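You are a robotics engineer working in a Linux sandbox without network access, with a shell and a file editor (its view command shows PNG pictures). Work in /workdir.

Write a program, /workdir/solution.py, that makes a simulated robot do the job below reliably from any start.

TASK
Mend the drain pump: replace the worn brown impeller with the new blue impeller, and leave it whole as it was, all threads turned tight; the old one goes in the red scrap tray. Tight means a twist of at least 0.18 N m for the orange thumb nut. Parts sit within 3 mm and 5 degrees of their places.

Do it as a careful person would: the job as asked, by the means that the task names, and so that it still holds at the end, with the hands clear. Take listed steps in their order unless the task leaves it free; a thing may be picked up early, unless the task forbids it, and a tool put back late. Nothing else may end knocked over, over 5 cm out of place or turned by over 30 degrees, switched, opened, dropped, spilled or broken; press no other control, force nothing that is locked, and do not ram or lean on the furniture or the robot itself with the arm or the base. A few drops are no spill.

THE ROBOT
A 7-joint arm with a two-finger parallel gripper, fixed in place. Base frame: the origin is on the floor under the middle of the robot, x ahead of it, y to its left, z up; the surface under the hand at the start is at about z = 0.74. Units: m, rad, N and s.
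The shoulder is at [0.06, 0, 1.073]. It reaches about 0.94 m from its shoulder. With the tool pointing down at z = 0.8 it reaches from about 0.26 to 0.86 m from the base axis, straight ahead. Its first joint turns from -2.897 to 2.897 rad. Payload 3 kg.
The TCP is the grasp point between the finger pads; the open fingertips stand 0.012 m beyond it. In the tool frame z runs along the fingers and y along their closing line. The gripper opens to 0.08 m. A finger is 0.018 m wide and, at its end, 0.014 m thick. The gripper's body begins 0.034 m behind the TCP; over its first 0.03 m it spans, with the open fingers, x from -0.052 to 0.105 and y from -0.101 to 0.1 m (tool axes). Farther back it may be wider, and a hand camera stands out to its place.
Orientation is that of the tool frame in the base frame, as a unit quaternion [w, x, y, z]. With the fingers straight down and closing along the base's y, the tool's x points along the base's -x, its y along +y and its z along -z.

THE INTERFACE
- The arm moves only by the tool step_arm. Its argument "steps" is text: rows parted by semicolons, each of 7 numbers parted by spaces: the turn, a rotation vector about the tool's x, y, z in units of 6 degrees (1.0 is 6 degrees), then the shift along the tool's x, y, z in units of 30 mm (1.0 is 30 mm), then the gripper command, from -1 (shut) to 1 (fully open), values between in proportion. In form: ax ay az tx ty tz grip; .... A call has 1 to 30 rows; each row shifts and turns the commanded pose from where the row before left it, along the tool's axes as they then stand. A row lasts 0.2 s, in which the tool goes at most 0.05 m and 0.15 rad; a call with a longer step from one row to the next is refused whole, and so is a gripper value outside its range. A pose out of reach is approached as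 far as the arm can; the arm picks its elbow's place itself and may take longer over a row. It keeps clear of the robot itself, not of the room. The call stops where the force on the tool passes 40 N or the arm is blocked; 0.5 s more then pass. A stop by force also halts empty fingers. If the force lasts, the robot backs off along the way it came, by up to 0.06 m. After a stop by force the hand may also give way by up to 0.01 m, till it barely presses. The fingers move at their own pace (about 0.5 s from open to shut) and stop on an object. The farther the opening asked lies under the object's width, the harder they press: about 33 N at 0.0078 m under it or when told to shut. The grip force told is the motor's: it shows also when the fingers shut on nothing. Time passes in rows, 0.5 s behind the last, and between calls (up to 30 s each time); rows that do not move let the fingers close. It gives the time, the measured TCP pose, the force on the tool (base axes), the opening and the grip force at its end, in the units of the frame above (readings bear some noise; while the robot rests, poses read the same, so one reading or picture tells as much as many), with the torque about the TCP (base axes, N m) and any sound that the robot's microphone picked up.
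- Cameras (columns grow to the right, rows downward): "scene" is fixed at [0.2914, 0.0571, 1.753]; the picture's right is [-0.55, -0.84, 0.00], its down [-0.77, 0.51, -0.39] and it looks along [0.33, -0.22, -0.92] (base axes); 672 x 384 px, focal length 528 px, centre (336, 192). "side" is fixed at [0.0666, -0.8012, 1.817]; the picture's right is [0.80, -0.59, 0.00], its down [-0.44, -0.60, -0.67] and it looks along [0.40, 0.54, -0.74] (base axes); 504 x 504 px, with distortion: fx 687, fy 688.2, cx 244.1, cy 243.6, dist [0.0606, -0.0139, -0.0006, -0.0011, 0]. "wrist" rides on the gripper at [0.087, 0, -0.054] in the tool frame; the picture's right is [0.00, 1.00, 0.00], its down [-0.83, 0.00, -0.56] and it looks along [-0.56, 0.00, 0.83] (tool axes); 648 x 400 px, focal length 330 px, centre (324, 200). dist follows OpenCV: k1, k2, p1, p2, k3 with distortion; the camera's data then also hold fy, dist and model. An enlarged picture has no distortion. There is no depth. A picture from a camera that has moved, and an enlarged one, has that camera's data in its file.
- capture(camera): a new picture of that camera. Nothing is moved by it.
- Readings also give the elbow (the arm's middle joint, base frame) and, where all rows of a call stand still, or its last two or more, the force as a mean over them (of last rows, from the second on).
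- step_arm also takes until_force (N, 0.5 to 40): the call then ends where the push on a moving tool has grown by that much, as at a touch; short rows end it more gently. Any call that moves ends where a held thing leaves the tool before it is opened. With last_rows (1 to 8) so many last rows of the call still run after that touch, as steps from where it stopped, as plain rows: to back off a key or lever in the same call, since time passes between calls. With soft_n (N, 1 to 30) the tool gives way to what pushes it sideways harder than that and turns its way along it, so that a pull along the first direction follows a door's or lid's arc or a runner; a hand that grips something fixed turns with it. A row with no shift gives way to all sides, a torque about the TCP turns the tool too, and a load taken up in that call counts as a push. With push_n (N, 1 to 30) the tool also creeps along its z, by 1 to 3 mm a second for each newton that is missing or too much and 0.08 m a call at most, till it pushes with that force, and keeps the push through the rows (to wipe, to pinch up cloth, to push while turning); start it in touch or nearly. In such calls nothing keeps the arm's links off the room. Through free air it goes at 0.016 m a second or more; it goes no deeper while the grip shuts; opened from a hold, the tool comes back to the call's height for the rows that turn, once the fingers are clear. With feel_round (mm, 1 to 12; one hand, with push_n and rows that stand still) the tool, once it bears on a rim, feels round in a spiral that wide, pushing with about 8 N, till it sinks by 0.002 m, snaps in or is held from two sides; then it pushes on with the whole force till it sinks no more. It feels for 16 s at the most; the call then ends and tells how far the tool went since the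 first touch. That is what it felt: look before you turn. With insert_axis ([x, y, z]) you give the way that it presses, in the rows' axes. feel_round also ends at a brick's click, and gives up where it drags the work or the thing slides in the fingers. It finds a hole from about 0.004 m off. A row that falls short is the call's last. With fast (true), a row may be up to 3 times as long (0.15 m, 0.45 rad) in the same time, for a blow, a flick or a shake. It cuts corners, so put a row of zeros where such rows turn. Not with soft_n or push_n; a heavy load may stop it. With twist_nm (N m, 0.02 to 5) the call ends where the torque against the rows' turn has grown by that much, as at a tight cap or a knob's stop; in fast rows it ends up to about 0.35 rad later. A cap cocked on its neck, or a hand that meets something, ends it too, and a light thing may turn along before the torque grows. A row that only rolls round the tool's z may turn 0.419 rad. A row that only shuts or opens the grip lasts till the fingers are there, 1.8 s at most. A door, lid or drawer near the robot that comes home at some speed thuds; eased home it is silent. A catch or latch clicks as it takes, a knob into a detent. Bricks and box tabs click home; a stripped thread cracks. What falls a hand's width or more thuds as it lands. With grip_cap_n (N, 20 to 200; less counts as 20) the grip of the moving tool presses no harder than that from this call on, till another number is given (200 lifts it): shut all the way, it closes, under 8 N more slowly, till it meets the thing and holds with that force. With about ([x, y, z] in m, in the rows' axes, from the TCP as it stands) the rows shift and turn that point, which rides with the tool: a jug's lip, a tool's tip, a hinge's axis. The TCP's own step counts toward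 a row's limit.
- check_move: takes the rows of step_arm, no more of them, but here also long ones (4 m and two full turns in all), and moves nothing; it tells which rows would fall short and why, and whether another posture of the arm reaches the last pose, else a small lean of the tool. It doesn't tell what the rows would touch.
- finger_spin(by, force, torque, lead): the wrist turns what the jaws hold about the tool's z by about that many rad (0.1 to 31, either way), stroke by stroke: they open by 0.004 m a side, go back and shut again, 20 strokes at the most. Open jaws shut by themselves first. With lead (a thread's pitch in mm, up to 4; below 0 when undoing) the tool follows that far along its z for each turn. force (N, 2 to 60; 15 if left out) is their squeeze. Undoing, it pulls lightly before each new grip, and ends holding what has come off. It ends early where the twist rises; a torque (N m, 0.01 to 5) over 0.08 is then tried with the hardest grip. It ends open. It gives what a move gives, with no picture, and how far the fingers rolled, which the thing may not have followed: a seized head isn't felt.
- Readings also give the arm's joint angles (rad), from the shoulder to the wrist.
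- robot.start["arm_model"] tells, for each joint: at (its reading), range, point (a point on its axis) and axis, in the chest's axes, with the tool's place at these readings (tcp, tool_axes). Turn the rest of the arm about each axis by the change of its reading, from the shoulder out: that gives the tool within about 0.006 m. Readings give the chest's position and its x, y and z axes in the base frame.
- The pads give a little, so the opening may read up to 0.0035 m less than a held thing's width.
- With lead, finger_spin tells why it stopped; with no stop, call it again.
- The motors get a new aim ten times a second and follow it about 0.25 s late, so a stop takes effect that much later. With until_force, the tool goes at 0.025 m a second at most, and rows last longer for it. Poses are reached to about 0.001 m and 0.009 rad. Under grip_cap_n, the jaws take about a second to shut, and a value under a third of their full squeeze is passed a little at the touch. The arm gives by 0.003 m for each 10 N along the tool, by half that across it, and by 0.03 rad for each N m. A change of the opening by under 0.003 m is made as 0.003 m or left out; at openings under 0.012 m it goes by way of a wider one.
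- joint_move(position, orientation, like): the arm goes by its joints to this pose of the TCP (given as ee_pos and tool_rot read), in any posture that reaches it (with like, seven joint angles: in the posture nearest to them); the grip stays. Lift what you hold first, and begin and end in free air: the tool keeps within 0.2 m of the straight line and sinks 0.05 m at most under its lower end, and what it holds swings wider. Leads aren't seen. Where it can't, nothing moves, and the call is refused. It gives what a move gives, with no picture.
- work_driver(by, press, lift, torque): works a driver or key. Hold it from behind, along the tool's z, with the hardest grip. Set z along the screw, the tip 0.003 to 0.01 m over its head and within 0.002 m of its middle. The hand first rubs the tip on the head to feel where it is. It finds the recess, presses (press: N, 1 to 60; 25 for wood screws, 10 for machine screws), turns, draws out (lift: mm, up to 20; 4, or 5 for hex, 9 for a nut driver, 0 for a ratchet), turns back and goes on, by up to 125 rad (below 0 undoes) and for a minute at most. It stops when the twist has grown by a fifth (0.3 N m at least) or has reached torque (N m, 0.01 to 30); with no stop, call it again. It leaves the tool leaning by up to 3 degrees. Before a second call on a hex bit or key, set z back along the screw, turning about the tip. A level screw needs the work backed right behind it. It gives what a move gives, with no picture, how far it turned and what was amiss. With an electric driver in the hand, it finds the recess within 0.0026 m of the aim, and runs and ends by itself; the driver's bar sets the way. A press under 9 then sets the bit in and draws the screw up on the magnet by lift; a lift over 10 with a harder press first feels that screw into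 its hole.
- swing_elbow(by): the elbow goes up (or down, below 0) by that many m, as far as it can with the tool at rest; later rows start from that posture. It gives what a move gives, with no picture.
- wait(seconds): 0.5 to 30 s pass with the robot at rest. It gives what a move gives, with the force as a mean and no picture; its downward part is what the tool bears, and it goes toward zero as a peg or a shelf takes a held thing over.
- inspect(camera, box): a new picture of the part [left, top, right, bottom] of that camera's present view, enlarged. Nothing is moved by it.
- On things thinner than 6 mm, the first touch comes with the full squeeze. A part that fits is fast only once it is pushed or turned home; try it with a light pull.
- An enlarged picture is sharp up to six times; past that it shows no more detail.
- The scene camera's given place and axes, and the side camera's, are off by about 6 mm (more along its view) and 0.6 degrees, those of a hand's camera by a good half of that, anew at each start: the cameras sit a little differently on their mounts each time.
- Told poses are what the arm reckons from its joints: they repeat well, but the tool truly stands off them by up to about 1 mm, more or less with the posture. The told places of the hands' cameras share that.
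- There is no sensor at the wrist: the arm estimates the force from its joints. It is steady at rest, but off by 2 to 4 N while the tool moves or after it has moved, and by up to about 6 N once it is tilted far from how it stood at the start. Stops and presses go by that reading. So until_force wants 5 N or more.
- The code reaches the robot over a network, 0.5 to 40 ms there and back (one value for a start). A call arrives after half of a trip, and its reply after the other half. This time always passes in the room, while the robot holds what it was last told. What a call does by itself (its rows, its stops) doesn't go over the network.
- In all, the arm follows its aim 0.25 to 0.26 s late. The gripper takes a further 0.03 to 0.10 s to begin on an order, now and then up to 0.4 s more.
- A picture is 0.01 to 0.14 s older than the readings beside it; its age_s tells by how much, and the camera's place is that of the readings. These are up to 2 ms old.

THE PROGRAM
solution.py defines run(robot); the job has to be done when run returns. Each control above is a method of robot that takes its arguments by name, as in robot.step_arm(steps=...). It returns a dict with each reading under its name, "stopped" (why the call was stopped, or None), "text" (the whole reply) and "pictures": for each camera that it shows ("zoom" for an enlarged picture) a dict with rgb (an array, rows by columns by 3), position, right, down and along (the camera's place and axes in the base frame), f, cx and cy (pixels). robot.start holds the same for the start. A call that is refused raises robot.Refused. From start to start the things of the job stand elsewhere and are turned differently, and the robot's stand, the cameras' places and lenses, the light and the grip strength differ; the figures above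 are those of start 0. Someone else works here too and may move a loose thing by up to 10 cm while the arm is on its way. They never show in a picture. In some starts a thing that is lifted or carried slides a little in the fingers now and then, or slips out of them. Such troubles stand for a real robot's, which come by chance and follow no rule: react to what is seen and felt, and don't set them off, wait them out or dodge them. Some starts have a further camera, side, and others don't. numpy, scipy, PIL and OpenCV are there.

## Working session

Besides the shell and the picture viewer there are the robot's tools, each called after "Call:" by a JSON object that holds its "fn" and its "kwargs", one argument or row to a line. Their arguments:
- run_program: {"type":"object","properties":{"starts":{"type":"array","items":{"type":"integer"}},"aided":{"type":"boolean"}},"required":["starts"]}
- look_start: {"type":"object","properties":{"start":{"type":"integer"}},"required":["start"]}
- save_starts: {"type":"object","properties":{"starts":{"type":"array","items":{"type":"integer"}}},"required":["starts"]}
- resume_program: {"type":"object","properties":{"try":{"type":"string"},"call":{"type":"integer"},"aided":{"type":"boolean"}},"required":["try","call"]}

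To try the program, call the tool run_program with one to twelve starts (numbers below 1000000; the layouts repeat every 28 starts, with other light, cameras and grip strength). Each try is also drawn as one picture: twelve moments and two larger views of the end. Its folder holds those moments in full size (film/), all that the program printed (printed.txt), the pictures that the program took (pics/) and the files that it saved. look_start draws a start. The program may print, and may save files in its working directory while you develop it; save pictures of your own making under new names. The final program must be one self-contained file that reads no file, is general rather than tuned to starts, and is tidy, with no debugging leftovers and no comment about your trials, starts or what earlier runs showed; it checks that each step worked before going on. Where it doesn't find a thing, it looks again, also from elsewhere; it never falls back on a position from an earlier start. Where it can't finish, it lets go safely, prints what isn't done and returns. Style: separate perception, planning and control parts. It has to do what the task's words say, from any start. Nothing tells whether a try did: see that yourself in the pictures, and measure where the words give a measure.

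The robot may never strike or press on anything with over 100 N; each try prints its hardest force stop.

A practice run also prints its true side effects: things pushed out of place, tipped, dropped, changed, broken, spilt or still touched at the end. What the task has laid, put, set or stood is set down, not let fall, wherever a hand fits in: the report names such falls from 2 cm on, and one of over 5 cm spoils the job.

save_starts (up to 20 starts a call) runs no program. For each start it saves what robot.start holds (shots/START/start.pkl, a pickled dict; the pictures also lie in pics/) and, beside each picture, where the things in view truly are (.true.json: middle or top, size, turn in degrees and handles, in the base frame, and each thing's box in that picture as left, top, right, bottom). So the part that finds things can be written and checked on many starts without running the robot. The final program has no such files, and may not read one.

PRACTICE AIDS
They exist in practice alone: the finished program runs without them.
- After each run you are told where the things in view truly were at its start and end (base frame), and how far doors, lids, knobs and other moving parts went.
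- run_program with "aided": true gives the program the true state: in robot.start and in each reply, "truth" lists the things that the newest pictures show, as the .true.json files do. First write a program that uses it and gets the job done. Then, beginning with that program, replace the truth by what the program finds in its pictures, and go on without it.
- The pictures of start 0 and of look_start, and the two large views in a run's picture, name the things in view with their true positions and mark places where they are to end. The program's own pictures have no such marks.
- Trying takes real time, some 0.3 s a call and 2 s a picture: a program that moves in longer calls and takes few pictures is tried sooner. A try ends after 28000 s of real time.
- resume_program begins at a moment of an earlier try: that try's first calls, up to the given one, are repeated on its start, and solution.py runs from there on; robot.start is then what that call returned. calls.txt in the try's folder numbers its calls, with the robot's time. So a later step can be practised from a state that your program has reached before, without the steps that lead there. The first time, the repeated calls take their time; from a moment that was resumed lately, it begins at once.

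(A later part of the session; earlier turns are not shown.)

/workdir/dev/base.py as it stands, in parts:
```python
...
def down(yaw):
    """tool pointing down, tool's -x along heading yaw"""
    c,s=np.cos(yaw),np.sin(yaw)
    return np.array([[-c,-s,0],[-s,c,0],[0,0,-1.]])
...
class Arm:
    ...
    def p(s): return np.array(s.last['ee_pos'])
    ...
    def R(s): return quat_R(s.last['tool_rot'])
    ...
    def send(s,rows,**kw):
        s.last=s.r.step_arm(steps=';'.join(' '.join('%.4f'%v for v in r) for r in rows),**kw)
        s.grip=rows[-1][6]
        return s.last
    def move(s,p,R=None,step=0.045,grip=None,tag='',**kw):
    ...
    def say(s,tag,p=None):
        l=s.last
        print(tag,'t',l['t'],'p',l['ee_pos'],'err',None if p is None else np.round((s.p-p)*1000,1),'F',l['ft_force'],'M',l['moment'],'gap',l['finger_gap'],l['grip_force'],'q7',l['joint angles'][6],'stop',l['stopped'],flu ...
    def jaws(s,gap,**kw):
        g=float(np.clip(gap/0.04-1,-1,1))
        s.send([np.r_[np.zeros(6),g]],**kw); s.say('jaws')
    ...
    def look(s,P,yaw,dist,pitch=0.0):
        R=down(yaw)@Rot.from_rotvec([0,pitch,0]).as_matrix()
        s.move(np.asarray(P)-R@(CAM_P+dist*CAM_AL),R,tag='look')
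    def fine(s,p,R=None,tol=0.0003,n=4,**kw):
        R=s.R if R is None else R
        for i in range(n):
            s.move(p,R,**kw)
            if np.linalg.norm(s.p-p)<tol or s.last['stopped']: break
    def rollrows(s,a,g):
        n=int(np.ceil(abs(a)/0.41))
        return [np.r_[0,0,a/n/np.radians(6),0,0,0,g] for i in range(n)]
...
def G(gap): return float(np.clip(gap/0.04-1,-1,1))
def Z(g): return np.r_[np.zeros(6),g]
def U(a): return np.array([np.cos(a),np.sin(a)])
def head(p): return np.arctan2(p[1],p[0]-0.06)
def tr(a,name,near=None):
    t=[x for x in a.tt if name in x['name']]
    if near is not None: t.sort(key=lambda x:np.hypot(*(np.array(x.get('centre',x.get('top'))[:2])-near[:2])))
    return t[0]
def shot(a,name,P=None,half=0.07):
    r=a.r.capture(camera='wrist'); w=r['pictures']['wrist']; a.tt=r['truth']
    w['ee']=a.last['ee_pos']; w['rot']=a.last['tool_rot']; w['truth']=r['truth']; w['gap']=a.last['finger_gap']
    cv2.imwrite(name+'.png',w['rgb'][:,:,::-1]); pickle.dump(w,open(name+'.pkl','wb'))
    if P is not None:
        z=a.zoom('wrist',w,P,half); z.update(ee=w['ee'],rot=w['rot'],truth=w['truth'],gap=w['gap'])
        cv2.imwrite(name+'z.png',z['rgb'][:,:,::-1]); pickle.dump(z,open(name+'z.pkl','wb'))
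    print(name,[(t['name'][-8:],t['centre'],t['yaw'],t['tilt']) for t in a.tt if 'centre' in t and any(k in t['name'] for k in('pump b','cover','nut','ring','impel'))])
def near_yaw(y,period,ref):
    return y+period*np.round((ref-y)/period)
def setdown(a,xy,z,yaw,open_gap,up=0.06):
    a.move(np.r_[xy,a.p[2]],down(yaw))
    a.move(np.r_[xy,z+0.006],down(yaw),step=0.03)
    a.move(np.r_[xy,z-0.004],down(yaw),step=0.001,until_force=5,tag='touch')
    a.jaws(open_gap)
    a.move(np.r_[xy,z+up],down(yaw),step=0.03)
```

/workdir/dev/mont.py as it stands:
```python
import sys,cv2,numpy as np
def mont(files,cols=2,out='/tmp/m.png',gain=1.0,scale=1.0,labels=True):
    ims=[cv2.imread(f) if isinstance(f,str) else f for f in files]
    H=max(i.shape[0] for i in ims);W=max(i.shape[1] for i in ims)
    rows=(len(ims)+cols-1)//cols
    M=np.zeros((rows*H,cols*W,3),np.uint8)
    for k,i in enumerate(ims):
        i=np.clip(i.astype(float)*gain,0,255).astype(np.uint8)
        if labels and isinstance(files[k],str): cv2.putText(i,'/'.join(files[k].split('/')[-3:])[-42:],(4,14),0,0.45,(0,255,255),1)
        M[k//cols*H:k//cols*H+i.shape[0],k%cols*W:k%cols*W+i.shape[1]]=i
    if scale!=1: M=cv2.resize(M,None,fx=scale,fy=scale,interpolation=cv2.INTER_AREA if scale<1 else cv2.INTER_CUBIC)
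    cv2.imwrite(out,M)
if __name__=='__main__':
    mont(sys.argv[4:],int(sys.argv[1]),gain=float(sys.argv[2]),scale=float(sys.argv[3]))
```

View /tmp/m.png

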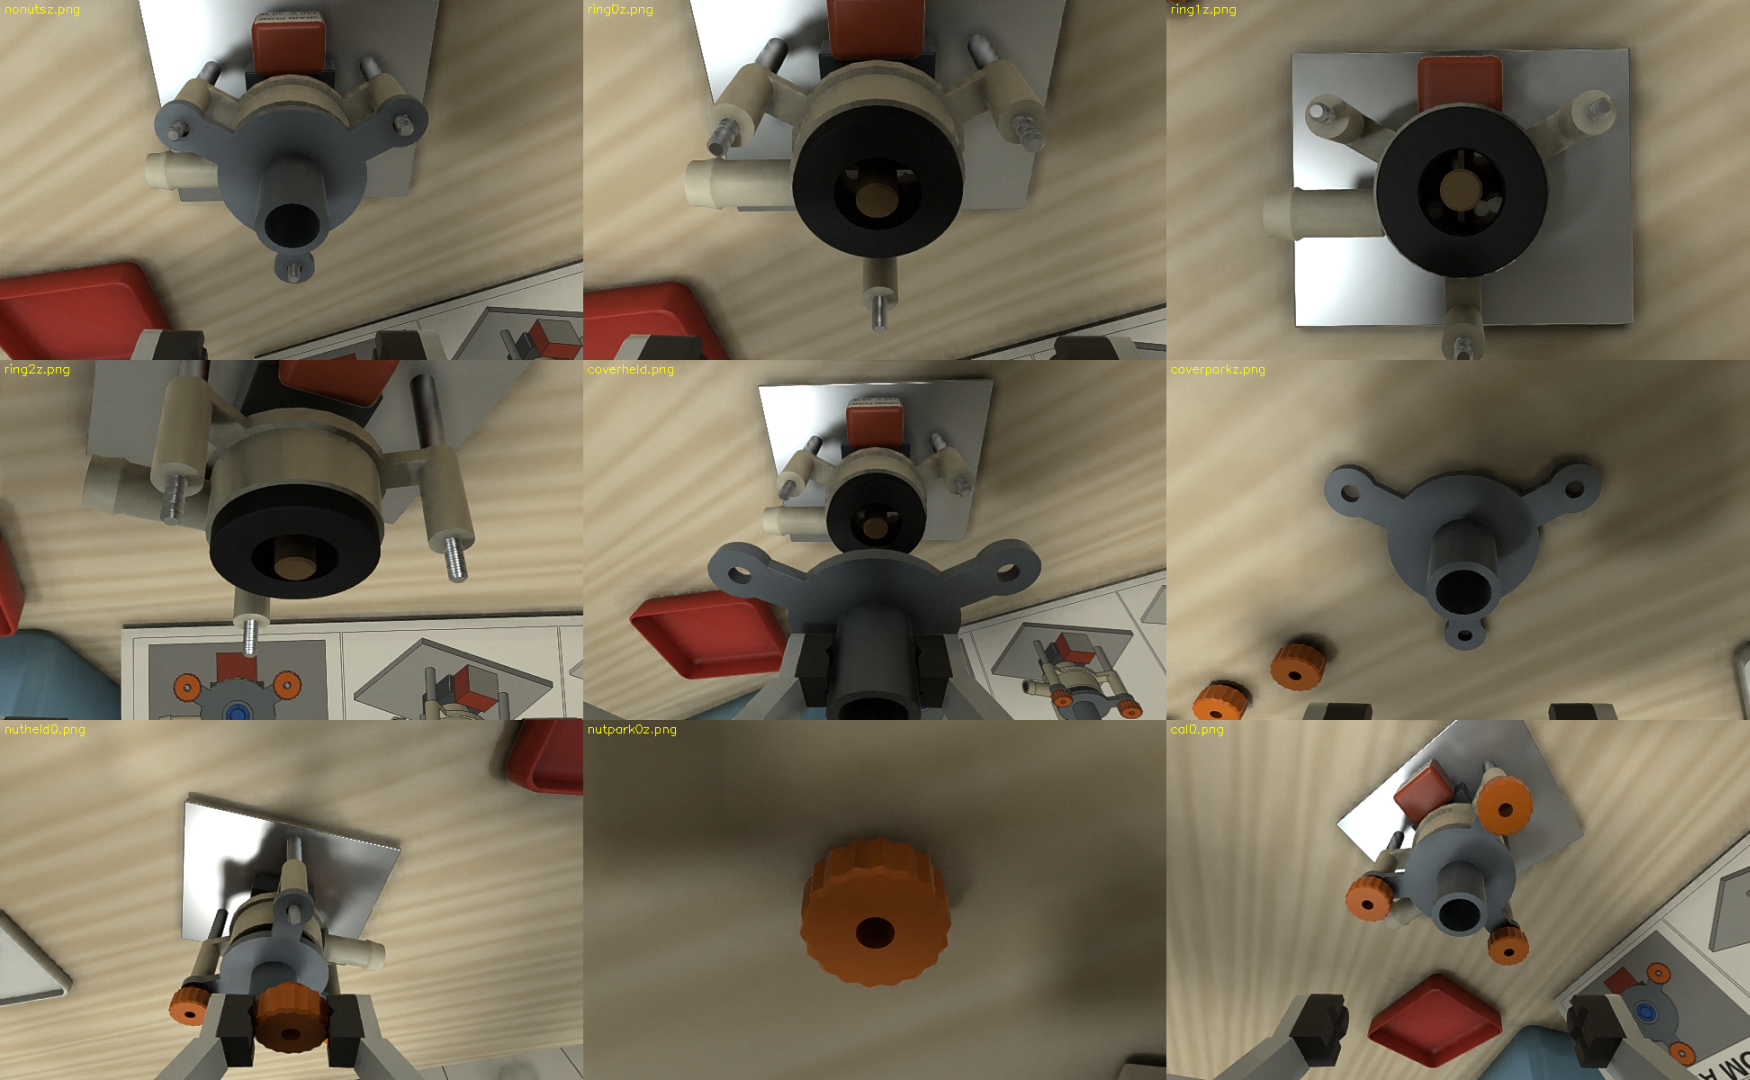

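```bash
cd /workdir; cat >> dev/base.py <<'E'
_log=open('log.txt','w')
def print(*a,**k):
    _log.write(' '.join(str(x) for x in a).replace('stopped in row','row').replace(': the force on the tool changed by as much as was asked; the commanded pose now lies on the row\'s line, as far along as the tool got',' TOUCH')+'\n'); _log.flush()
E
cat dev/base.py > solution.py; cat >> solution.py <<'E'
def run(robot):
    a=Arm(robot); shot(a,'s0')
    b=tr(a,'pump body'); C=np.array(b['centre'][:2]); yaw=np.radians(b['yaw'])
    scrap=np.array(tr(a,'scrap')['top']); blue=np.array(tr(a,'blue imp')['centre'])
    h=head(C); side=np.round(np.arctan2(*(blue-scrap)[1::-1])/(np.pi/2))*np.pi/2-np.pi/2
    f,l=U(side),U(side+np.pi/2)
    hy=near_yaw(yaw+np.pi/2,np.pi/3,h)
    a.move(np.r_[C,0.86],down(hy),grip=G(0.07))
    a.fine(np.r_[C,0.8325],down(hy),step=0.01,n=2)
    for g in(0.061,0.057,0.054): a.jaws(g)
    shot(a,'ringgrip')
    a.move(np.r_[C,0.85],step=0.003,tag='lift'); a.move(np.r_[C,0.89]); shot(a,'ringheld')
    sp=C-0.16*f-l*0.15
    setdown(a,sp,0.74+0.0205,hy,0.07,0.08); shot(a,'ringpark',np.r_[sp,0.75],0.05)
    a.move(np.r_[sp,0.90]); 
    a.move(np.r_[C,0.89],down(hy),grip=G(0.024)); shot(a,'old0',np.r_[C,0.82],0.06)
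    o=np.array(tr(a,'worn')['centre'][:2])
    a.fine(np.r_[o,0.833],down(hy),step=0.01,n=2); a.jaws(0); shot(a,'oldgrip')
    for k in range(6): a.move(a.p+[0,0,0.005],step=0.002,tag='pull')
    a.move(np.r_[C,0.90]); shot(a,'oldheld')
    setdown(a,scrap[:2],0.744+0.036,head(scrap),0.04,0.08); shot(a,'oldpark',scrap,0.06)
    a.move(np.r_[scrap[:2],0.90])
    a.move(np.r_[C,0.89],down(hy),grip=1); shot(a,'empty0',np.r_[C,0.82],0.06)
    a.look(np.r_[C,0.81],hy,0.18,0.6); shot(a,'empty1',np.r_[C,0.81],0.03)
    a.look(np.r_[C,0.81],hy+1.0,0.18,0.3); shot(a,'empty2',np.r_[C,0.81],0.03)
    a.move(np.r_[C,0.90],down(hy),grip=G(0.03))
    a.move(np.r_[blue[:2],0.90],down(head(blue))); a.move(np.r_[blue[:2],0.84]);  shot(a,'blue0',blue,0.04)
    a.fine(np.r_[blue[:2],0.780],step=0.01,n=2); a.jaws(0); shot(a,'bluegrip')
    a.move(a.p+[0,0,0.02],step=0.003,tag='lift'); a.move(np.r_[blue[:2],0.90]); shot(a,'blueheld')
    a.move(np.r_[C,0.90],down(hy))
    a.fine(np.r_[C,0.86],down(hy),n=3); shot(a,'blueover')
E
```

```text
(no output)
```

Call:
{"fn": "resume_program", "kwargs": {
  "try": "006_start0",
  "call": 112,
  "aided": true
}}

```text
start 0: the program ran to its end; ended at 309 s after 68 calls; force stops 0; side effects: dp impeller is still touched; picture: runs/007_start0/film.png
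truly, at the start (base frame, m): pump body middle [0.57, -0.104, 0.79], turned -123.0 degrees; blue impeller middle [0.632, 0.212, 0.761], turned 21.0 degrees; seal ring middle [0.57, -0.104, 0.819], turned -123.0 degrees; pump cover middle [0.581, -0.111, 0.846], turned -123.0 degrees; orange thumb nut middle [0.613, -0.132, 0.84], turned -123.0 degrees; orange thumb nut middle [0.572, -0.052, 0.84], turned -123.0 degrees; orange thumb nut middle [0.523, -0.128, 0.84], turned -123.0 degrees; scrap top [0.632, -0.363, 0.744], turned -113.0 degrees
truly, at the end (base frame, m): pump body middle [0.569, -0.105, 0.79], turned -122.0 degrees; blue impeller middle [0.568, -0.104, 0.841], turned -31.0 degrees; seal ring middle [0.409, -0.255, 0.747], turned -122.0 degrees; pump cover middle [0.411, 0.059, 0.759], turned -122.0 degrees; orange thumb nut middle [0.41, -0.165, 0.748], turned -151.0 degrees; orange thumb nut middle [0.409, -0.104, 0.748], turned -142.0 degrees; orange thumb nut middle [0.411, -0.044, 0.748], turned -131.0 degrees; worn brown impeller middle [0.632, -0.363, 0.761], turned -124.0 degrees; scrap top [0.632, -0.363, 0.744], turned -113.0 degrees; red scrap tray middle [0.632, -0.363, 0.754], turned -113.0 degrees; pump leaflet middle [0.884, -0.081, 0.873], turned -98.0 degrees; spares tray middle [0.597, 0.213, 0.748], turned -96.0 degrees
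```

```bash
cd /workdir; ls runs; d=$(ls -d runs/*start0*|tail -1); cd $d; tail -1 calls.txt; grep -v '^move  \|^\[' log.txt| sed "s/ stop None//;s/('humb nut[^)]*)[, ]*//g;s/('mp cover[^)]*)[, ]*//g" ;  python3 ../../dev/mont.py 3 1.4 0.9 ringheld.png ringparkz.png old0z.png oldheld.png oldparkz.png empty0z.png empty1z.png empty2z.png blueover.png
```

```text
003_start0
004_start0
005_start0
006_start0
006_start14
007_start0
180 309.4 s capture
s0 [('ump body', [0.569, -0.105, 0.79], -122.0, 0), ('impeller', [0.632, 0.212, 0.761], 21.0, 0), ('eal ring', [0.569, -0.105, 0.819], -122.0, 0), ('impeller', [0.568, -0.104, 0.815], -123.0, 0)]
jaws t 252.9 p [0.5691, -0.1042, 0.8328] err None F [-1.1, 1.0, -0.4] M [0.01, -0.02, 0.16] gap 0.0607 0.1 q7 -0.288
jaws t 253.6 p [0.569, -0.1043, 0.8329] err None F [-1.2, 0.9, -0.6] M [0.0, 0.0, 0.16] gap 0.0576 3.2 q7 -0.288
jaws t 254.3 p [0.569, -0.1043, 0.8329] err None F [-2.2, 1.4, 2.1] M [0.04, -0.02, 0.16] gap 0.0572 12.2 q7 -0.288
ringgrip [('ump body', [0.569, -0.105, 0.79], -122.0, 0), ('impeller', [0.632, 0.212, 0.761], 21.0, 0), ('eal ring', [0.569, -0.104, 0.819], -122.0, 0), ('impeller', [0.568, -0.104, 0.815], -123.0, 0)]
move lift t 256.0 p [0.5695, -0.105, 0.8502] err [0.5 0.  0.2] F [-0.7, 0.8, -1.1] M [-0.14, 0.12, -0.17] gap 0.0544 1.5 q7 -0.265
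ringheld [('ump body', [0.569, -0.105, 0.79], -122.0, 0), ('impeller', [0.632, 0.212, 0.761], 21.0, 0), ('eal ring', [0.569, -0.105, 0.875], -123.0, 0), ('impeller', [0.568, -0.104, 0.815], -123.0, 0)]
move touch t 262.4 p [0.4091, -0.2553, 0.7614] err [ 0.1 -0.3  4.9] F [-1.5, 0.5, -0.9] M [-0.23, -0.2, -0.1] gap 0.0544 2.7 q7 -0.981 stop row 7 TOUCH
jaws t 263.3 p [0.4091, -0.2553, 0.7614] err None F [-1.5, 0.5, -0.8] M [-0.25, -0.22, -0.1] gap 0.0704 0.1 q7 -0.981
ringpark [('ump body', [0.569, -0.105, 0.79], -122.0, 0), ('impeller', [0.632, 0.212, 0.761], 21.0, 0), ('eal ring', [0.409, -0.255, 0.747], -122.0, 0), ]
old0 [('ump body', [0.569, -0.105, 0.79], -122.0, 0), ('impeller', [0.632, 0.212, 0.761], 21.0, 0), ('eal ring', [0.409, -0.255, 0.747], -122.0, 0), ('impeller', [0.568, -0.104, 0.815], -123.0, 0)]
jaws t 271.0 p [0.5684, -0.1042, 0.8325] err None F [-0.9, 0.2, -1.0] M [0.01, 0.03, 0.05] gap 0.0131 32.8 q7 -0.368
oldgrip [('ump body', [0.569, -0.105, 0.79], -122.0, 0), ('impeller', [0.632, 0.212, 0.761], 21.0, 0), ('impeller', [0.569, -0.104, 0.815], -123.0, 0)]
move pull t 272.1 p [0.5684, -0.1044, 0.8379] err [ 0.  -0.2  0.4] F [-0.3, 1.1, -0.8] M [0.03, -0.11, -0.16] gap 0.0131 33.3 q7 -0.365
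move pull t 273.2 p [0.5683, -0.1042, 0.8431] err [-0.1  0.2  0.2] F [1.4, -1.3, -1.2] M [-0.08, -0.05, -0.08] gap 0.0131 32.9 q7 -0.358
move pull t 274.4 p [0.5684, -0.1042, 0.8479] err [ 0.1  0.  -0.2] F [-0.1, 1.2, -0.9] M [-0.05, 0.04, -0.07] gap 0.0131 33.1 q7 -0.353
move pull t 275.4 p [0.5684, -0.1042, 0.8532] err [0.  0.  0.3] F [-0.7, 0.8, -0.1] M [-0.12, -0.05, -0.07] gap 0.0131 33.0 q7 -0.347
move pull t 276.6 p [0.5684, -0.1038, 0.8585] err [0.  0.4 0.3] F [-0.2, 0.2, -0.5] M [-0.07, 0.01, -0.17] gap 0.0131 33.0 q7 -0.34
move pull t 277.6 p [0.5681, -0.104, 0.8634] err [-0.3 -0.2 -0.1] F [-0.3, 0.7, -0.1] M [-0.06, 0.0, -0.29] gap 0.0131 32.7 q7 -0.337
oldheld [('ump body', [0.569, -0.105, 0.79], -122.0, 0), ('impeller', [0.632, 0.212, 0.761], 21.0, 0), ('eal ring', [0.409, -0.255, 0.747], -122.0, 0), ('impeller', [0.569, -0.104, 0.882], -123.0, 0)]
move touch t 284.4 p [0.632, -0.3625, 0.7786] err [0.  0.5 2.6] F [-2.0, 1.0, -1.3] M [-0.21, -0.38, 0.07] gap 0.0131 33.2 q7 -0.593 stop row 11 TOUCH
jaws t 285.3 p [0.632, -0.3625, 0.7786] err None F [-2.0, 0.8, -1.7] M [-0.19, -0.41, 0.06] gap 0.0401 0.0 q7 -0.593
oldpark [('ump body', [0.569, -0.105, 0.79], -122.0, 0), ('impeller', [0.632, 0.212, 0.761], 21.0, 0), ('impeller', [0.632, -0.363, 0.761], -124.0, 0)]
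empty0 [('ump body', [0.569, -0.105, 0.79], -122.0, 0), ('impeller', [0.632, 0.212, 0.761], 21.0, 0), ('eal ring', [0.409, -0.255, 0.747], -122.0, 0), ('impeller', [0.632, -0.363, 0.761], -124.0, 0)]
move look t 290.5 p [0.6045, -0.1257, 0.8956] err [ 0.5  1.1 -0.7] F [-1.7, 0.9, -0.3] M [-0.1, -0.18, 0.18] gap 0.0799 0.1 q7 -0.253
empty1 [('ump body', [0.569, -0.105, 0.79], -122.0, 0), ('impeller', [0.632, 0.212, 0.761], 21.0, 0), ('eal ring', [0.409, -0.255, 0.747], -122.0, 0), ('impeller', [0.632, -0.363, 0.761], -124.0, 0)]
move look t 292.7 p [0.5822, -0.0992, 0.9044] err [ 0.6 -0.1 -0.2] F [-1.4, 0.6, -1.0] M [0.02, -0.26, -0.02] gap 0.0799 0.1 q7 -1.105
empty2 [('ump body', [0.569, -0.105, 0.79], -122.0, 0), ('impeller', [0.632, 0.212, 0.761], 21.0, 0), ]
blue0 [('ump body', [0.569, -0.105, 0.79], -122.0, 0), ('impeller', [0.632, 0.212, 0.761], 21.0, 0), ]
jaws t 301.4 p [0.6324, 0.2123, 0.7802] err None F [-1.6, 0.8, 0.1] M [-0.09, -0.13, 0.06] gap 0.0128 33.2 q7 -0.675
bluegrip [('ump body', [0.569, -0.105, 0.79], -122.0, 0), ('impeller', [0.632, 0.212, 0.761], 21.0, 0), ]
move lift t 303.3 p [0.6323, 0.2126, 0.8] err [-0.1  0.3 -0.2] F [-1.2, -0.2, -0.7] M [-0.07, -0.09, -0.14] gap 0.0128 32.9 q7 -0.665
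blueheld [('ump body', [0.569, -0.105, 0.79], -122.0, 0), ('impeller', [0.631, 0.211, 0.882], 21.0, 0), ]
blueover [('ump body', [0.569, -0.105, 0.79], -122.0, 0), ('impeller', [0.568, -0.104, 0.841], -31.0, 0), ('impeller', [0.632, -0.363, 0.761], -124.0, 0)]
```

View /tmp/m.png

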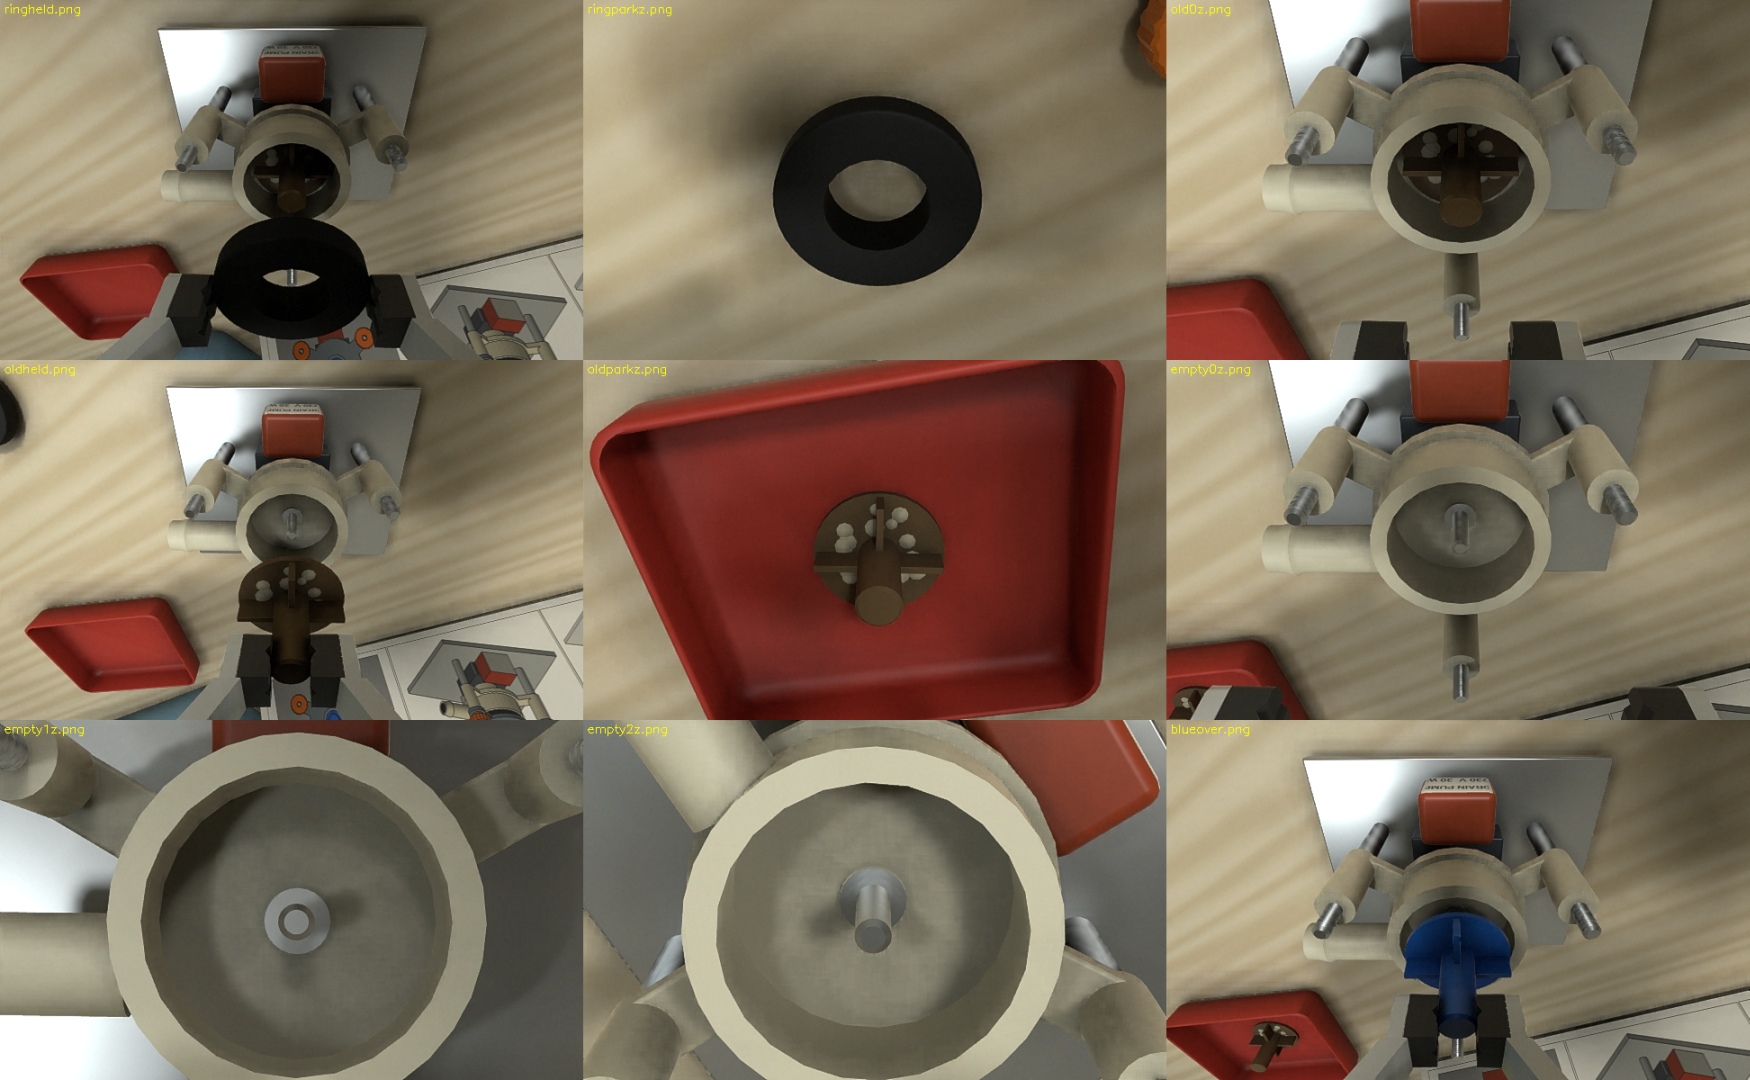

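```bash
cd /workdir; cat dev/base.py > solution.py; cat >> solution.py <<'E'
def seat(a,xy,z,R,n=5,over=0.003,frm=0.012):
    a.fine(np.r_[xy,z+frm],R,step=0.02,n=3)
    a.move(np.r_[a.p[:2],z-over],a.R,step=0.001,until_force=n,tag='seat')
def run(robot):
    a=Arm(robot); a.grip=-1; shot(a,'s0')
    C=np.array([0.5687,-0.1043]); yaw=np.radians(-122.3)
    h=head(C)
    hy=near_yaw(yaw+np.pi/2,np.pi/3,h); R=down(hy)
    seat(a,C,0.833,R,frm=0.022); shot(a,'bluein'); a.jaws(0.024); a.move(np.r_[C,0.89]); shot(a,'bluedone',np.r_[C,0.82],0.06)
    sp=np.array([0.4091,-0.2553])
    a.move(np.r_[sp,0.89],grip=G(0.075)); a.fine(np.r_[sp,0.7605],R,step=0.03,n=2); a.jaws(0.050); a.move(a.p+[0,0,0.01],tag='lift'); a.move(np.r_[sp,0.89],tag='up'); shot(a,'ringheld')
    a.move(np.r_[C,0.89],R); seat(a,C,0.8325,R); shot(a,'ringin'); a.jaws(0.07); a.move(np.r_[C,0.90]); shot(a,'ringdone',np.r_[C,0.82],0.06)
    sp=np.array([0.3997,0.0655])
    a.move(np.r_[sp,0.90],grip=G(0.045)); a.fine(np.r_[sp,0.766],R,step=0.03,n=2); a.jaws(0); a.move(np.r_[sp,0.90]); shot(a,'coverheld')
    a.move(np.r_[C,0.90],R); a.fine(np.r_[C,0.873],R,n=3); shot(a,'coverover'); seat(a,C,0.853,R,frm=0.018); shot(a,'coverin'); a.jaws(0.045); a.move(np.r_[C,0.92]); shot(a,'coverdone',np.r_[C,0.83],0.075)
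    spots=[(0.41,-0.1645),(0.4099,-0.1042),(0.4092,-0.0441)]
    S=4.5
    for i,sp in enumerate(spots):
        sp=np.array(sp); n=C+0.052*U(yaw+np.pi/2+i*2*np.pi/3)
        a.move(np.r_[sp,0.90],down(head(sp)),grip=G(0.04)); a.fine(np.r_[sp,0.758],step=0.03,n=2); a.jaws(0); a.move(np.r_[sp,0.90])
        hy=head(n)+0.785+S/2
        a.move(np.r_[n,0.90],down(hy-1.5)); a.move(np.r_[n,0.88],down(hy)); a.fine(np.r_[n,0.868],down(hy),n=3);  shot(a,'nutover%d'%i)
        seat(a,n,0.856,down(hy),frm=0.008); shot(a,'nutin%d'%i)
        for k in range(12):
            a.send([Z(-1)]*1); a.say('shut')
            a.send(a.rollrows(S,-1),twist_nm=[0.15,0.1,0.2][i]); a.say('turn%d'%k); st=a.last['stopped']
            if st or k%3==0: shot(a,'t')
            if st and k>4: break
            if i==1 and k==7: break
            back=Rot.from_matrix(a.R.T@down(hy)).as_rotvec()[2]; back-=2*np.pi*(back>0.3)
            a.send([Z(G(0.033))]+a.rollrows(back,G(0.033))+[np.r_[0,0,0,0,0,0.0007/0.03,G(0.033)]]); a.say('back')
        if i==1:
            a.jaws(0.033)
            a.last=robot.finger_spin(by=6,force=20,torque=0.25,lead=1.0); print(a.last['text'].replace('\n',' | ')); shot(a,'t')
        a.jaws(0.033)
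        a.move(a.p,down(head(n)+0.785+0.8)); a.jaws(0)
        for k in range([8,8,30][i]):
            a.send(a.rollrows(0.05,-1)); a.say('inc%d'%k); print('   ',{k:v for k,v in a.last.items() if 'sound' in k or 'heard' in k}, round(float(np.arctan2(-a.R[1,0],-a.R[0,0])),3))
            if k%4==3: shot(a,'t')
        a.jaws(0.033); a.move(np.r_[n,0.90]); a.move(np.r_[n,0.90],down(head(n)+0.5))
    shot(a,'end',np.r_[C,0.83],0.075)
E
```

```text
(no output)
```

Call:
{"fn": "resume_program", "kwargs": {
  "try": "007_start0",
  "call": 180,
  "aided": true
}}

```text
start 0: the program ran to its end; ended at 599 s after 241 calls; force stops 0; side effects: none; picture: runs/008_start0/film.png
truly, at the start (base frame, m): pump body middle [0.57, -0.104, 0.79], turned -123.0 degrees; blue impeller middle [0.632, 0.212, 0.761], turned 21.0 degrees; seal ring middle [0.57, -0.104, 0.819], turned -123.0 degrees; pump cover middle [0.581, -0.111, 0.846], turned -123.0 degrees; orange thumb nut middle [0.613, -0.132, 0.84], turned -123.0 degrees; orange thumb nut middle [0.572, -0.052, 0.84], turned -123.0 degrees; orange thumb nut middle [0.523, -0.128, 0.84], turned -123.0 degrees; scrap top [0.632, -0.363, 0.744], turned -113.0 degrees
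truly, at the end (base frame, m): pump body middle [0.569, -0.103, 0.79], turned -122.0 degrees; seal ring middle [0.569, -0.103, 0.819], turned -122.0 degrees; pump cover middle [0.579, -0.111, 0.846], turned -122.0 degrees; orange thumb nut middle [0.613, -0.131, 0.843], turned -86.0 degrees; orange thumb nut middle [0.571, -0.051, 0.843], turned 176.0 degrees; orange thumb nut middle [0.539, -0.22, 0.752], turned 112.0 degrees; worn brown impeller middle [0.632, -0.363, 0.761], turned -124.0 degrees; scrap top [0.632, -0.363, 0.744], turned -113.0 degrees; red scrap tray middle [0.632, -0.363, 0.754], turned -113.0 degrees; pump leaflet middle [0.884, -0.081, 0.873], turned -98.0 degrees; spares tray middle [0.597, 0.213, 0.748], turned -96.0 degrees
```

```bash
cd /workdir; d=$(ls -d runs/*start0*|tail -1); cd $d; tail -1 calls.txt; grep -v '^move  \|^\[\|^back\|^shut\|^jaws' log.txt| sed "s/ stop None//;s/err None//;s/('impeller', .0.632[^)]*)[, ]*//g;s/('humb nut', .0.4[^)]*)[, ]*//g" | sed -n '1,62p' | cut -c1-260
```

```text
421 598.7 s inspect
s0 [('ump body', [0.569, -0.105, 0.79], -122.0, 0), ('impeller', [0.568, -0.104, 0.841], -31.0, 0), ('eal ring', [0.409, -0.255, 0.747], -122.0, 0), ('mp cover', [0.411, 0.059, 0.759], -122.0, 0), ]
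move seat t 316.0 p [0.5689, -0.1049, 0.8342] err [ 0.2 -0.5  4.2] F [-0.3, -0.5, 0.0] M [-0.07, -0.21, 0.17] gap 0.0128 32.3 q7 -0.408 stop row 23 TOUCH
bluein [('ump body', [0.569, -0.105, 0.79], -122.0, 0), ('impeller', [0.568, -0.104, 0.815], -32.0, 0), ('eal ring', [0.409, -0.255, 0.747], -122.0, 0), ('mp cover', [0.411, 0.059, 0.759], -122.0, 0), ]
bluedone [('ump body', [0.569, -0.105, 0.79], -122.0, 0), ('impeller', [0.568, -0.104, 0.815], -32.0, 0), ('eal ring', [0.409, -0.255, 0.747], -122.0, 0), ('mp cover', [0.411, 0.059, 0.759], -122.0, 0), ]
move lift t 323.5 p [0.4095, -0.2551, 0.7633] err [ 0.3  0.3 -7.6] F [-1.9, 0.7, -0.8] M [-0.02, -0.28, -0.1] gap 0.0497 0.2 q7 -1.002 stop row 1: the held thing left the tool; the commanded pose is now the measured one
move up t 325.4 p [0.4093, -0.2561, 0.8894] err [ 0.2 -0.8 -0.6] F [-2.2, 0.9, -1.5] M [-0.28, -0.21, -0.12] gap 0.0509 4.3 q7 -0.836
ringheld [('ump body', [0.569, -0.105, 0.79], -122.0, 0), ('impeller', [0.568, -0.104, 0.815], -32.0, 0), ('eal ring', [0.409, -0.256, 0.874], -122.0, 0), ('mp cover', [0.411, 0.059, 0.759], -122.0, 0), ]
move seat t 332.8 p [0.5685, -0.1045, 0.8353] err [0.  0.2 5.8] F [-0.9, 1.3, -0.9] M [0.0, 0.02, 0.06] gap 0.0571 23.5 q7 -0.403 stop row 11 TOUCH
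ringin [('ump body', [0.569, -0.105, 0.79], -122.0, 0), ('impeller', [0.568, -0.104, 0.815], -32.0, 0), ('eal ring', [0.568, -0.104, 0.82], -123.0, 0), ('mp cover', [0.411, 0.059, 0.759], -122.0, 0), ]
ringdone [('ump body', [0.569, -0.105, 0.79], -122.0, 0), ('impeller', [0.568, -0.104, 0.815], -32.0, 0), ('eal ring', [0.568, -0.104, 0.819], -123.0, 0), ('mp cover', [0.411, 0.059, 0.759], -122.0, 0), ]
coverheld [('ump body', [0.569, -0.105, 0.79], -122.0, 0), ('impeller', [0.568, -0.104, 0.815], -32.0, 0), ('eal ring', [0.568, -0.104, 0.819], -123.0, 0), ('mp cover', [0.41, 0.059, 0.892], -122.0, 0), ]
coverover [('ump body', [0.569, -0.105, 0.79], -122.0, 0), ('impeller', [0.568, -0.104, 0.815], -32.0, 0), ('eal ring', [0.568, -0.104, 0.819], -123.0, 0), ('mp cover', [0.58, -0.111, 0.866], -122.0, 0), ]
move seat t 353.3 p [0.5685, -0.1042, 0.8533] err [-0.2 -0.1  3.3] F [-1.8, 1.0, -0.4] M [-0.04, -0.16, 0.13] gap 0.0275 32.8 q7 -0.377 stop row 21 TOUCH
coverin [('ump body', [0.569, -0.105, 0.79], -122.0, 0), ('impeller', [0.568, -0.104, 0.815], -32.0, 0), ('eal ring', [0.568, -0.104, 0.819], -123.0, 0), ('mp cover', [0.58, -0.111, 0.846], -122.0, 0), ]
coverdone [('ump body', [0.569, -0.105, 0.79], -122.0, 0), ('impeller', [0.568, -0.104, 0.815], -32.0, 0), ('eal ring', [0.568, -0.104, 0.819], -123.0, 0), ('mp cover', [0.58, -0.112, 0.846], -122.0, 0), ]
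nutover0 [('ump body', [0.569, -0.105, 0.79], -122.0, 0), ('impeller', [0.568, -0.104, 0.815], -32.0, 0), ('eal ring', [0.568, -0.104, 0.819], -123.0, 0), ('mp cover', [0.58, -0.112, 0.846], -122.0, 0), ('humb nut', [0.614, -0.133, 0.859], 36.0, 0), ]
move seat t 373.2 p [0.613, -0.1319, 0.8572] err [ 0.  -0.3  4.2] F [-1.8, -0.4, 0.5] M [0.0, -0.1, 0.06] gap 0.0247 33.5 q7 -3.41 stop row 11 TOUCH
nutin0 [('ump body', [0.569, -0.105, 0.79], -122.0, 0), ('impeller', [0.568, -0.104, 0.815], -32.0, 0), ('eal ring', [0.568, -0.104, 0.819], -123.0, 0), ('mp cover', [0.58, -0.112, 0.846], -122.0, 0), ('humb nut', [0.614, -0.132, 0.848], 36.0, 0), ]
turn0 t 377.0 p [0.6131, -0.1323, 0.8569]  F [-1.7, -0.7, -1.1] M [0.11, 0.21, -0.06] gap 0.0247 33.4 q7 0.73
t [('ump body', [0.569, -0.105, 0.79], -122.0, 0), ('impeller', [0.568, -0.104, 0.815], -32.0, 0), ('eal ring', [0.568, -0.104, 0.819], -123.0, 0), ('mp cover', [0.58, -0.112, 0.846], -122.0, 0), ('humb nut', [0.613, -0.132, 0.847], 140.0, 1), ]
turn1 t 385.1 p [0.613, -0.132, 0.8564]  F [-1.2, -1.5, 0.4] M [-0.04, -0.08, -0.08] gap 0.0236 33.3 q7 0.759
turn2 t 390.9 p [0.613, -0.1323, 0.8557]  F [-2.2, 1.5, 0.0] M [-0.13, -0.02, 0.16] gap 0.0247 33.2 q7 -2.63 stop row 3: the torque grew by the amount asked; the commanded pose is now the measured one
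t [('ump body', [0.569, -0.105, 0.79], -122.0, 0), ('impeller', [0.568, -0.104, 0.815], -32.0, 0), ('eal ring', [0.569, -0.104, 0.819], -123.0, 0), ('mp cover', [0.58, -0.111, 0.846], -122.0, 0), ('humb nut', [0.613, -0.132, 0.845], -172.0, 0), ]
turn3 t 394.9 p [0.6128, -0.1328, 0.8554]  F [-0.8, 0.0, -0.3] M [0.0, -0.22, -0.15] gap 0.0236 32.4 q7 -2.26 stop row 5: the torque grew by the amount asked; the commanded pose is now the measured one
t [('ump body', [0.569, -0.105, 0.79], -122.0, 0), ('impeller', [0.569, -0.104, 0.815], -32.0, 0), ('eal ring', [0.569, -0.104, 0.819], -123.0, 0), ('mp cover', [0.58, -0.112, 0.846], -122.0, 0), ('humb nut', [0.613, -0.132, 0.845], 108.0, 0), ]
turn4 t 400.4 p [0.6129, -0.1327, 0.8545]  F [-3.6, -0.4, 0.2] M [-0.17, -0.29, -0.1] gap 0.0248 33.2 q7 0.742
turn5 t 408.1 p [0.6128, -0.133, 0.8538]  F [-2.3, 0.9, -0.7] M [-0.24, -0.1, -0.14] gap 0.025 33.0 q7 0.735
turn6 t 413.2 p [0.613, -0.1329, 0.8534]  F [-0.8, 2.1, -0.6] M [-0.16, -0.05, -0.08] gap 0.0239 32.8 q7 -3.246 stop row 2: the torque grew by the amount asked; the commanded pose is now the measured one
t [('ump body', [0.569, -0.105, 0.79], -122.0, 0), ('impeller', [0.569, -0.105, 0.815], -32.0, 0), ('eal ring', [0.569, -0.104, 0.819], -123.0, 0), ('mp cover', [0.58, -0.112, 0.846], -122.0, 0), ('humb nut', [0.613, -0.133, 0.843], -63.0, 0), ]
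inc0 t 418.1 p [0.6129, -0.1331, 0.8539]  F [-1.4, 0.1, 0.4] M [-0.03, 0.0, -0.12] gap 0.0248 33.3 q7 -2.124
    {} 1.304
inc1 t 418.8 p [0.6129, -0.1331, 0.8539]  F [-1.9, -0.1, -0.1] M [-0.08, -0.06, 0.06] gap 0.0248 33.3 q7 -2.079
    {} 1.254
inc2 t 419.5 p [0.6129, -0.1331, 0.8539]  F [-1.1, 0.7, -0.2] M [-0.05, -0.08, -0.02] gap 0.0248 32.7 q7 -2.035
    {} 1.208
inc3 t 420.2 p [0.6129, -0.1331, 0.8539]  F [-0.7, 0.6, -0.6] M [-0.14, 0.0, 0.08] gap 0.0248 33.4 q7 -1.988
    {} 1.153
t [('ump body', [0.569, -0.105, 0.79], -122.0, 0), ('impeller', [0.569, -0.105, 0.815], -32.0, 0), ('eal ring', [0.569, -0.104, 0.819], -123.0, 0), ('mp cover', [0.58, -0.112, 0.846], -122.0, 0), ('humb nut', [0.613, -0.133, 0.843], -75.0, 0), ]
inc4 t 420.9 p [0.6128, -0.1331, 0.8539]  F [-0.2, 0.7, -0.2] M [-0.13, 0.06, 0.05] gap 0.0248 32.5 q7 -1.943
    {} 1.106
inc5 t 421.6 p [0.6128, -0.1331, 0.8539]  F [-0.4, 0.6, -0.9] M [-0.12, -0.03, 0.04] gap 0.0248 32.6 q7 -1.899
    {} 1.059
inc6 t 422.3 p [0.6128, -0.1331, 0.8539]  F [-0.8, 0.7, -1.1] M [-0.12, -0.06, -0.01] gap 0.0248 33.0 q7 -1.845
    {} 0.999
inc7 t 423.0 p [0.6128, -0.1331, 0.8539]  F [-1.4, 0.8, -1.7] M [-0.2, -0.08, -0.08] gap 0.0248 33.2 q7 -1.799
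    {} 0.951
t [('ump body', [0.569, -0.105, 0.79], -122.0, 0), ('impeller', [0.569, -0.105, 0.815], -32.0, 0), ('eal ring', [0.569, -0.104, 0.819], -123.0, 0), ('mp cover', [0.58, -0.112, 0.846], -122.0, 0), ('humb nut', [0.613, -0.133, 0.843], -86.0, 0), ]
nutover1 [('ump body', [0.569, -0.105, 0.79], -122.0, 0), ('impeller', [0.569, -0.105, 0.815], -32.0, 0), ('eal ring', [0.569, -0.104, 0.819], -123.0, 0), ('mp cover', [0.58, -0.112, 0.846], -122.0, 0), ('humb nut', [0.613, -0.133, 0.843], -86.0, 0), ('humb nu
move seat t 443.8 p [0.5706, -0.0525, 0.8553] err [ 0.7 -0.4  2.3] F [-0.3, 0.3, -1.1] M [-0.12, -0.06, 0.05] gap 0.0247 33.0 q7 -3.454 stop row 12 TOUCH
nutin1 [('ump body', [0.569, -0.105, 0.79], -122.0, 0), ('impeller', [0.568, -0.104, 0.815], -32.0, 0), ('eal ring', [0.568, -0.104, 0.819], -123.0, 0), ('mp cover', [0.58, -0.111, 0.846], -122.0, 0), ('humb nut', [0.613, -0.132, 0.843], -86.0, 0), ('humb nut'
turn0 t 445.5 p [0.5706, -0.0525, 0.8553]  F [0.3, 2.5, -1.0] M [-0.14, -0.03, -0.07] gap 0.0247 32.3 q7 -2.967 stop row 3: the torque grew by the amount asked; the commanded pose is now the measured one
t [('ump body', [0.569, -0.105, 0.79], -122.0, 0), ('impeller', [0.568, -0.104, 0.815], -32.0, 0), ('eal ring', [0.568, -0.104, 0.819], -123.0, 0), ('mp cover', [0.58, -0.111, 0.846], -122.0, 0), ('humb nut', [0.613, -0.132, 0.843], -86.0, 0), ('humb nut', [0.
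turn1 t 449.8 p [0.5707, -0.0527, 0.8549]  F [0.2, 0.5, -0.4] M [0.04, -0.05, -0.01] gap 0.0236 33.6 q7 -2.166 stop row 5: the torque grew by the amount asked; the commanded pose is now the measured one
t [('ump body', [0.569, -0.105, 0.79], -122.0, 0), ('impeller', [0.568, -0.104, 0.815], -32.0, 0), ('eal ring', [0.568, -0.104, 0.819], -123.0, 0), ('mp cover', [0.58, -0.111, 0.846], -122.0, 0), ('humb nut', [0.613, -0.132, 0.843], -86.0, 0), ('humb nut', [0.
turn2 t 454.4 p [0.5706, -0.0527, 0.8541]  F [0.0, 0.6, -0.7] M [0.0, 0.15, 0.05] gap 0.0239 33.1 q7 -1.656 stop row 7: the torque grew by the amount asked; the commanded pose is now the measured one
t [('ump body', [0.569, -0.105, 0.79], -122.0, 0), ('impeller', [0.568, -0.104, 0.815], -32.0, 0), ('eal ring', [0.568, -0.104, 0.819], -123.0, 0), ('mp cover', [0.58, -0.111, 0.846], -122.0, 0), ('humb nut', [0.613, -0.132, 0.843], -86.0, 0), ('humb nut', [0.
turn3 t 458.4 p [0.5709, -0.0528, 0.8531]  F [0.3, 1.4, 0.4] M [-0.04, -0.18, -0.24] gap 0.025 32.7 q7 -3.243 stop row 2: the torque grew by the amount asked; the commanded pose is now the measured one
t [('ump body', [0.569, -0.105, 0.79], -122.0, 0), ('impeller', [0.568, -0.104, 0.815], -32.0, 0), ('eal ring', [0.568, -0.104, 0.819], -123.0, 0), ('mp cover', [0.58, -0.111, 0.846], -122.0, 0), ('humb nut', [0.613, -0.132, 0.843], -86.0, 0), ('humb nut', [0.
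turn4 t 464.1 p [0.5704, -0.0522, 0.8523]  F [-5.7, 2.1, -1.1] M [-0.12, -0.22, -0.11] gap 0.0238 33.1 q7 0.688
turn5 t 470.2 p [0.5705, -0.0526, 0.8516]  F [1.2, 1.2, -0.4] M [-0.26, 0.13, -0.07] gap 0.025 32.7 q7 -2.094 stop row 6: the torque grew by the amount asked; the commanded pose is now the measured one
t [('ump body', [0.569, -0.105, 0.79], -122.0, 0), ('impeller', [0.568, -0.104, 0.815], -31.0, 0), ('eal ring', [0.568, -0.104, 0.819], -123.0, 0), ('mp cover', [0.58, -0.111, 0.846], -122.0, 0), ('humb nut', [0.613, -0.132, 0.843], -86.0, 0), ('humb nut', [0.
t: 496.3 | ee_pos: [0.5734, -0.0502, 0.8562] | tool_rot: [-0.007, 0.939, 0.344, 0.003] | ft_force: [-0.9, 1.4, -1.3] | mean force: [-0.75, 1.2, -1.57] | moment: [-0.16, -0.05, -0.09] | finger_gap: 0.0592 | grip_force: 0.0 | joint angles: [-1.927, -1.011, 1.801
```

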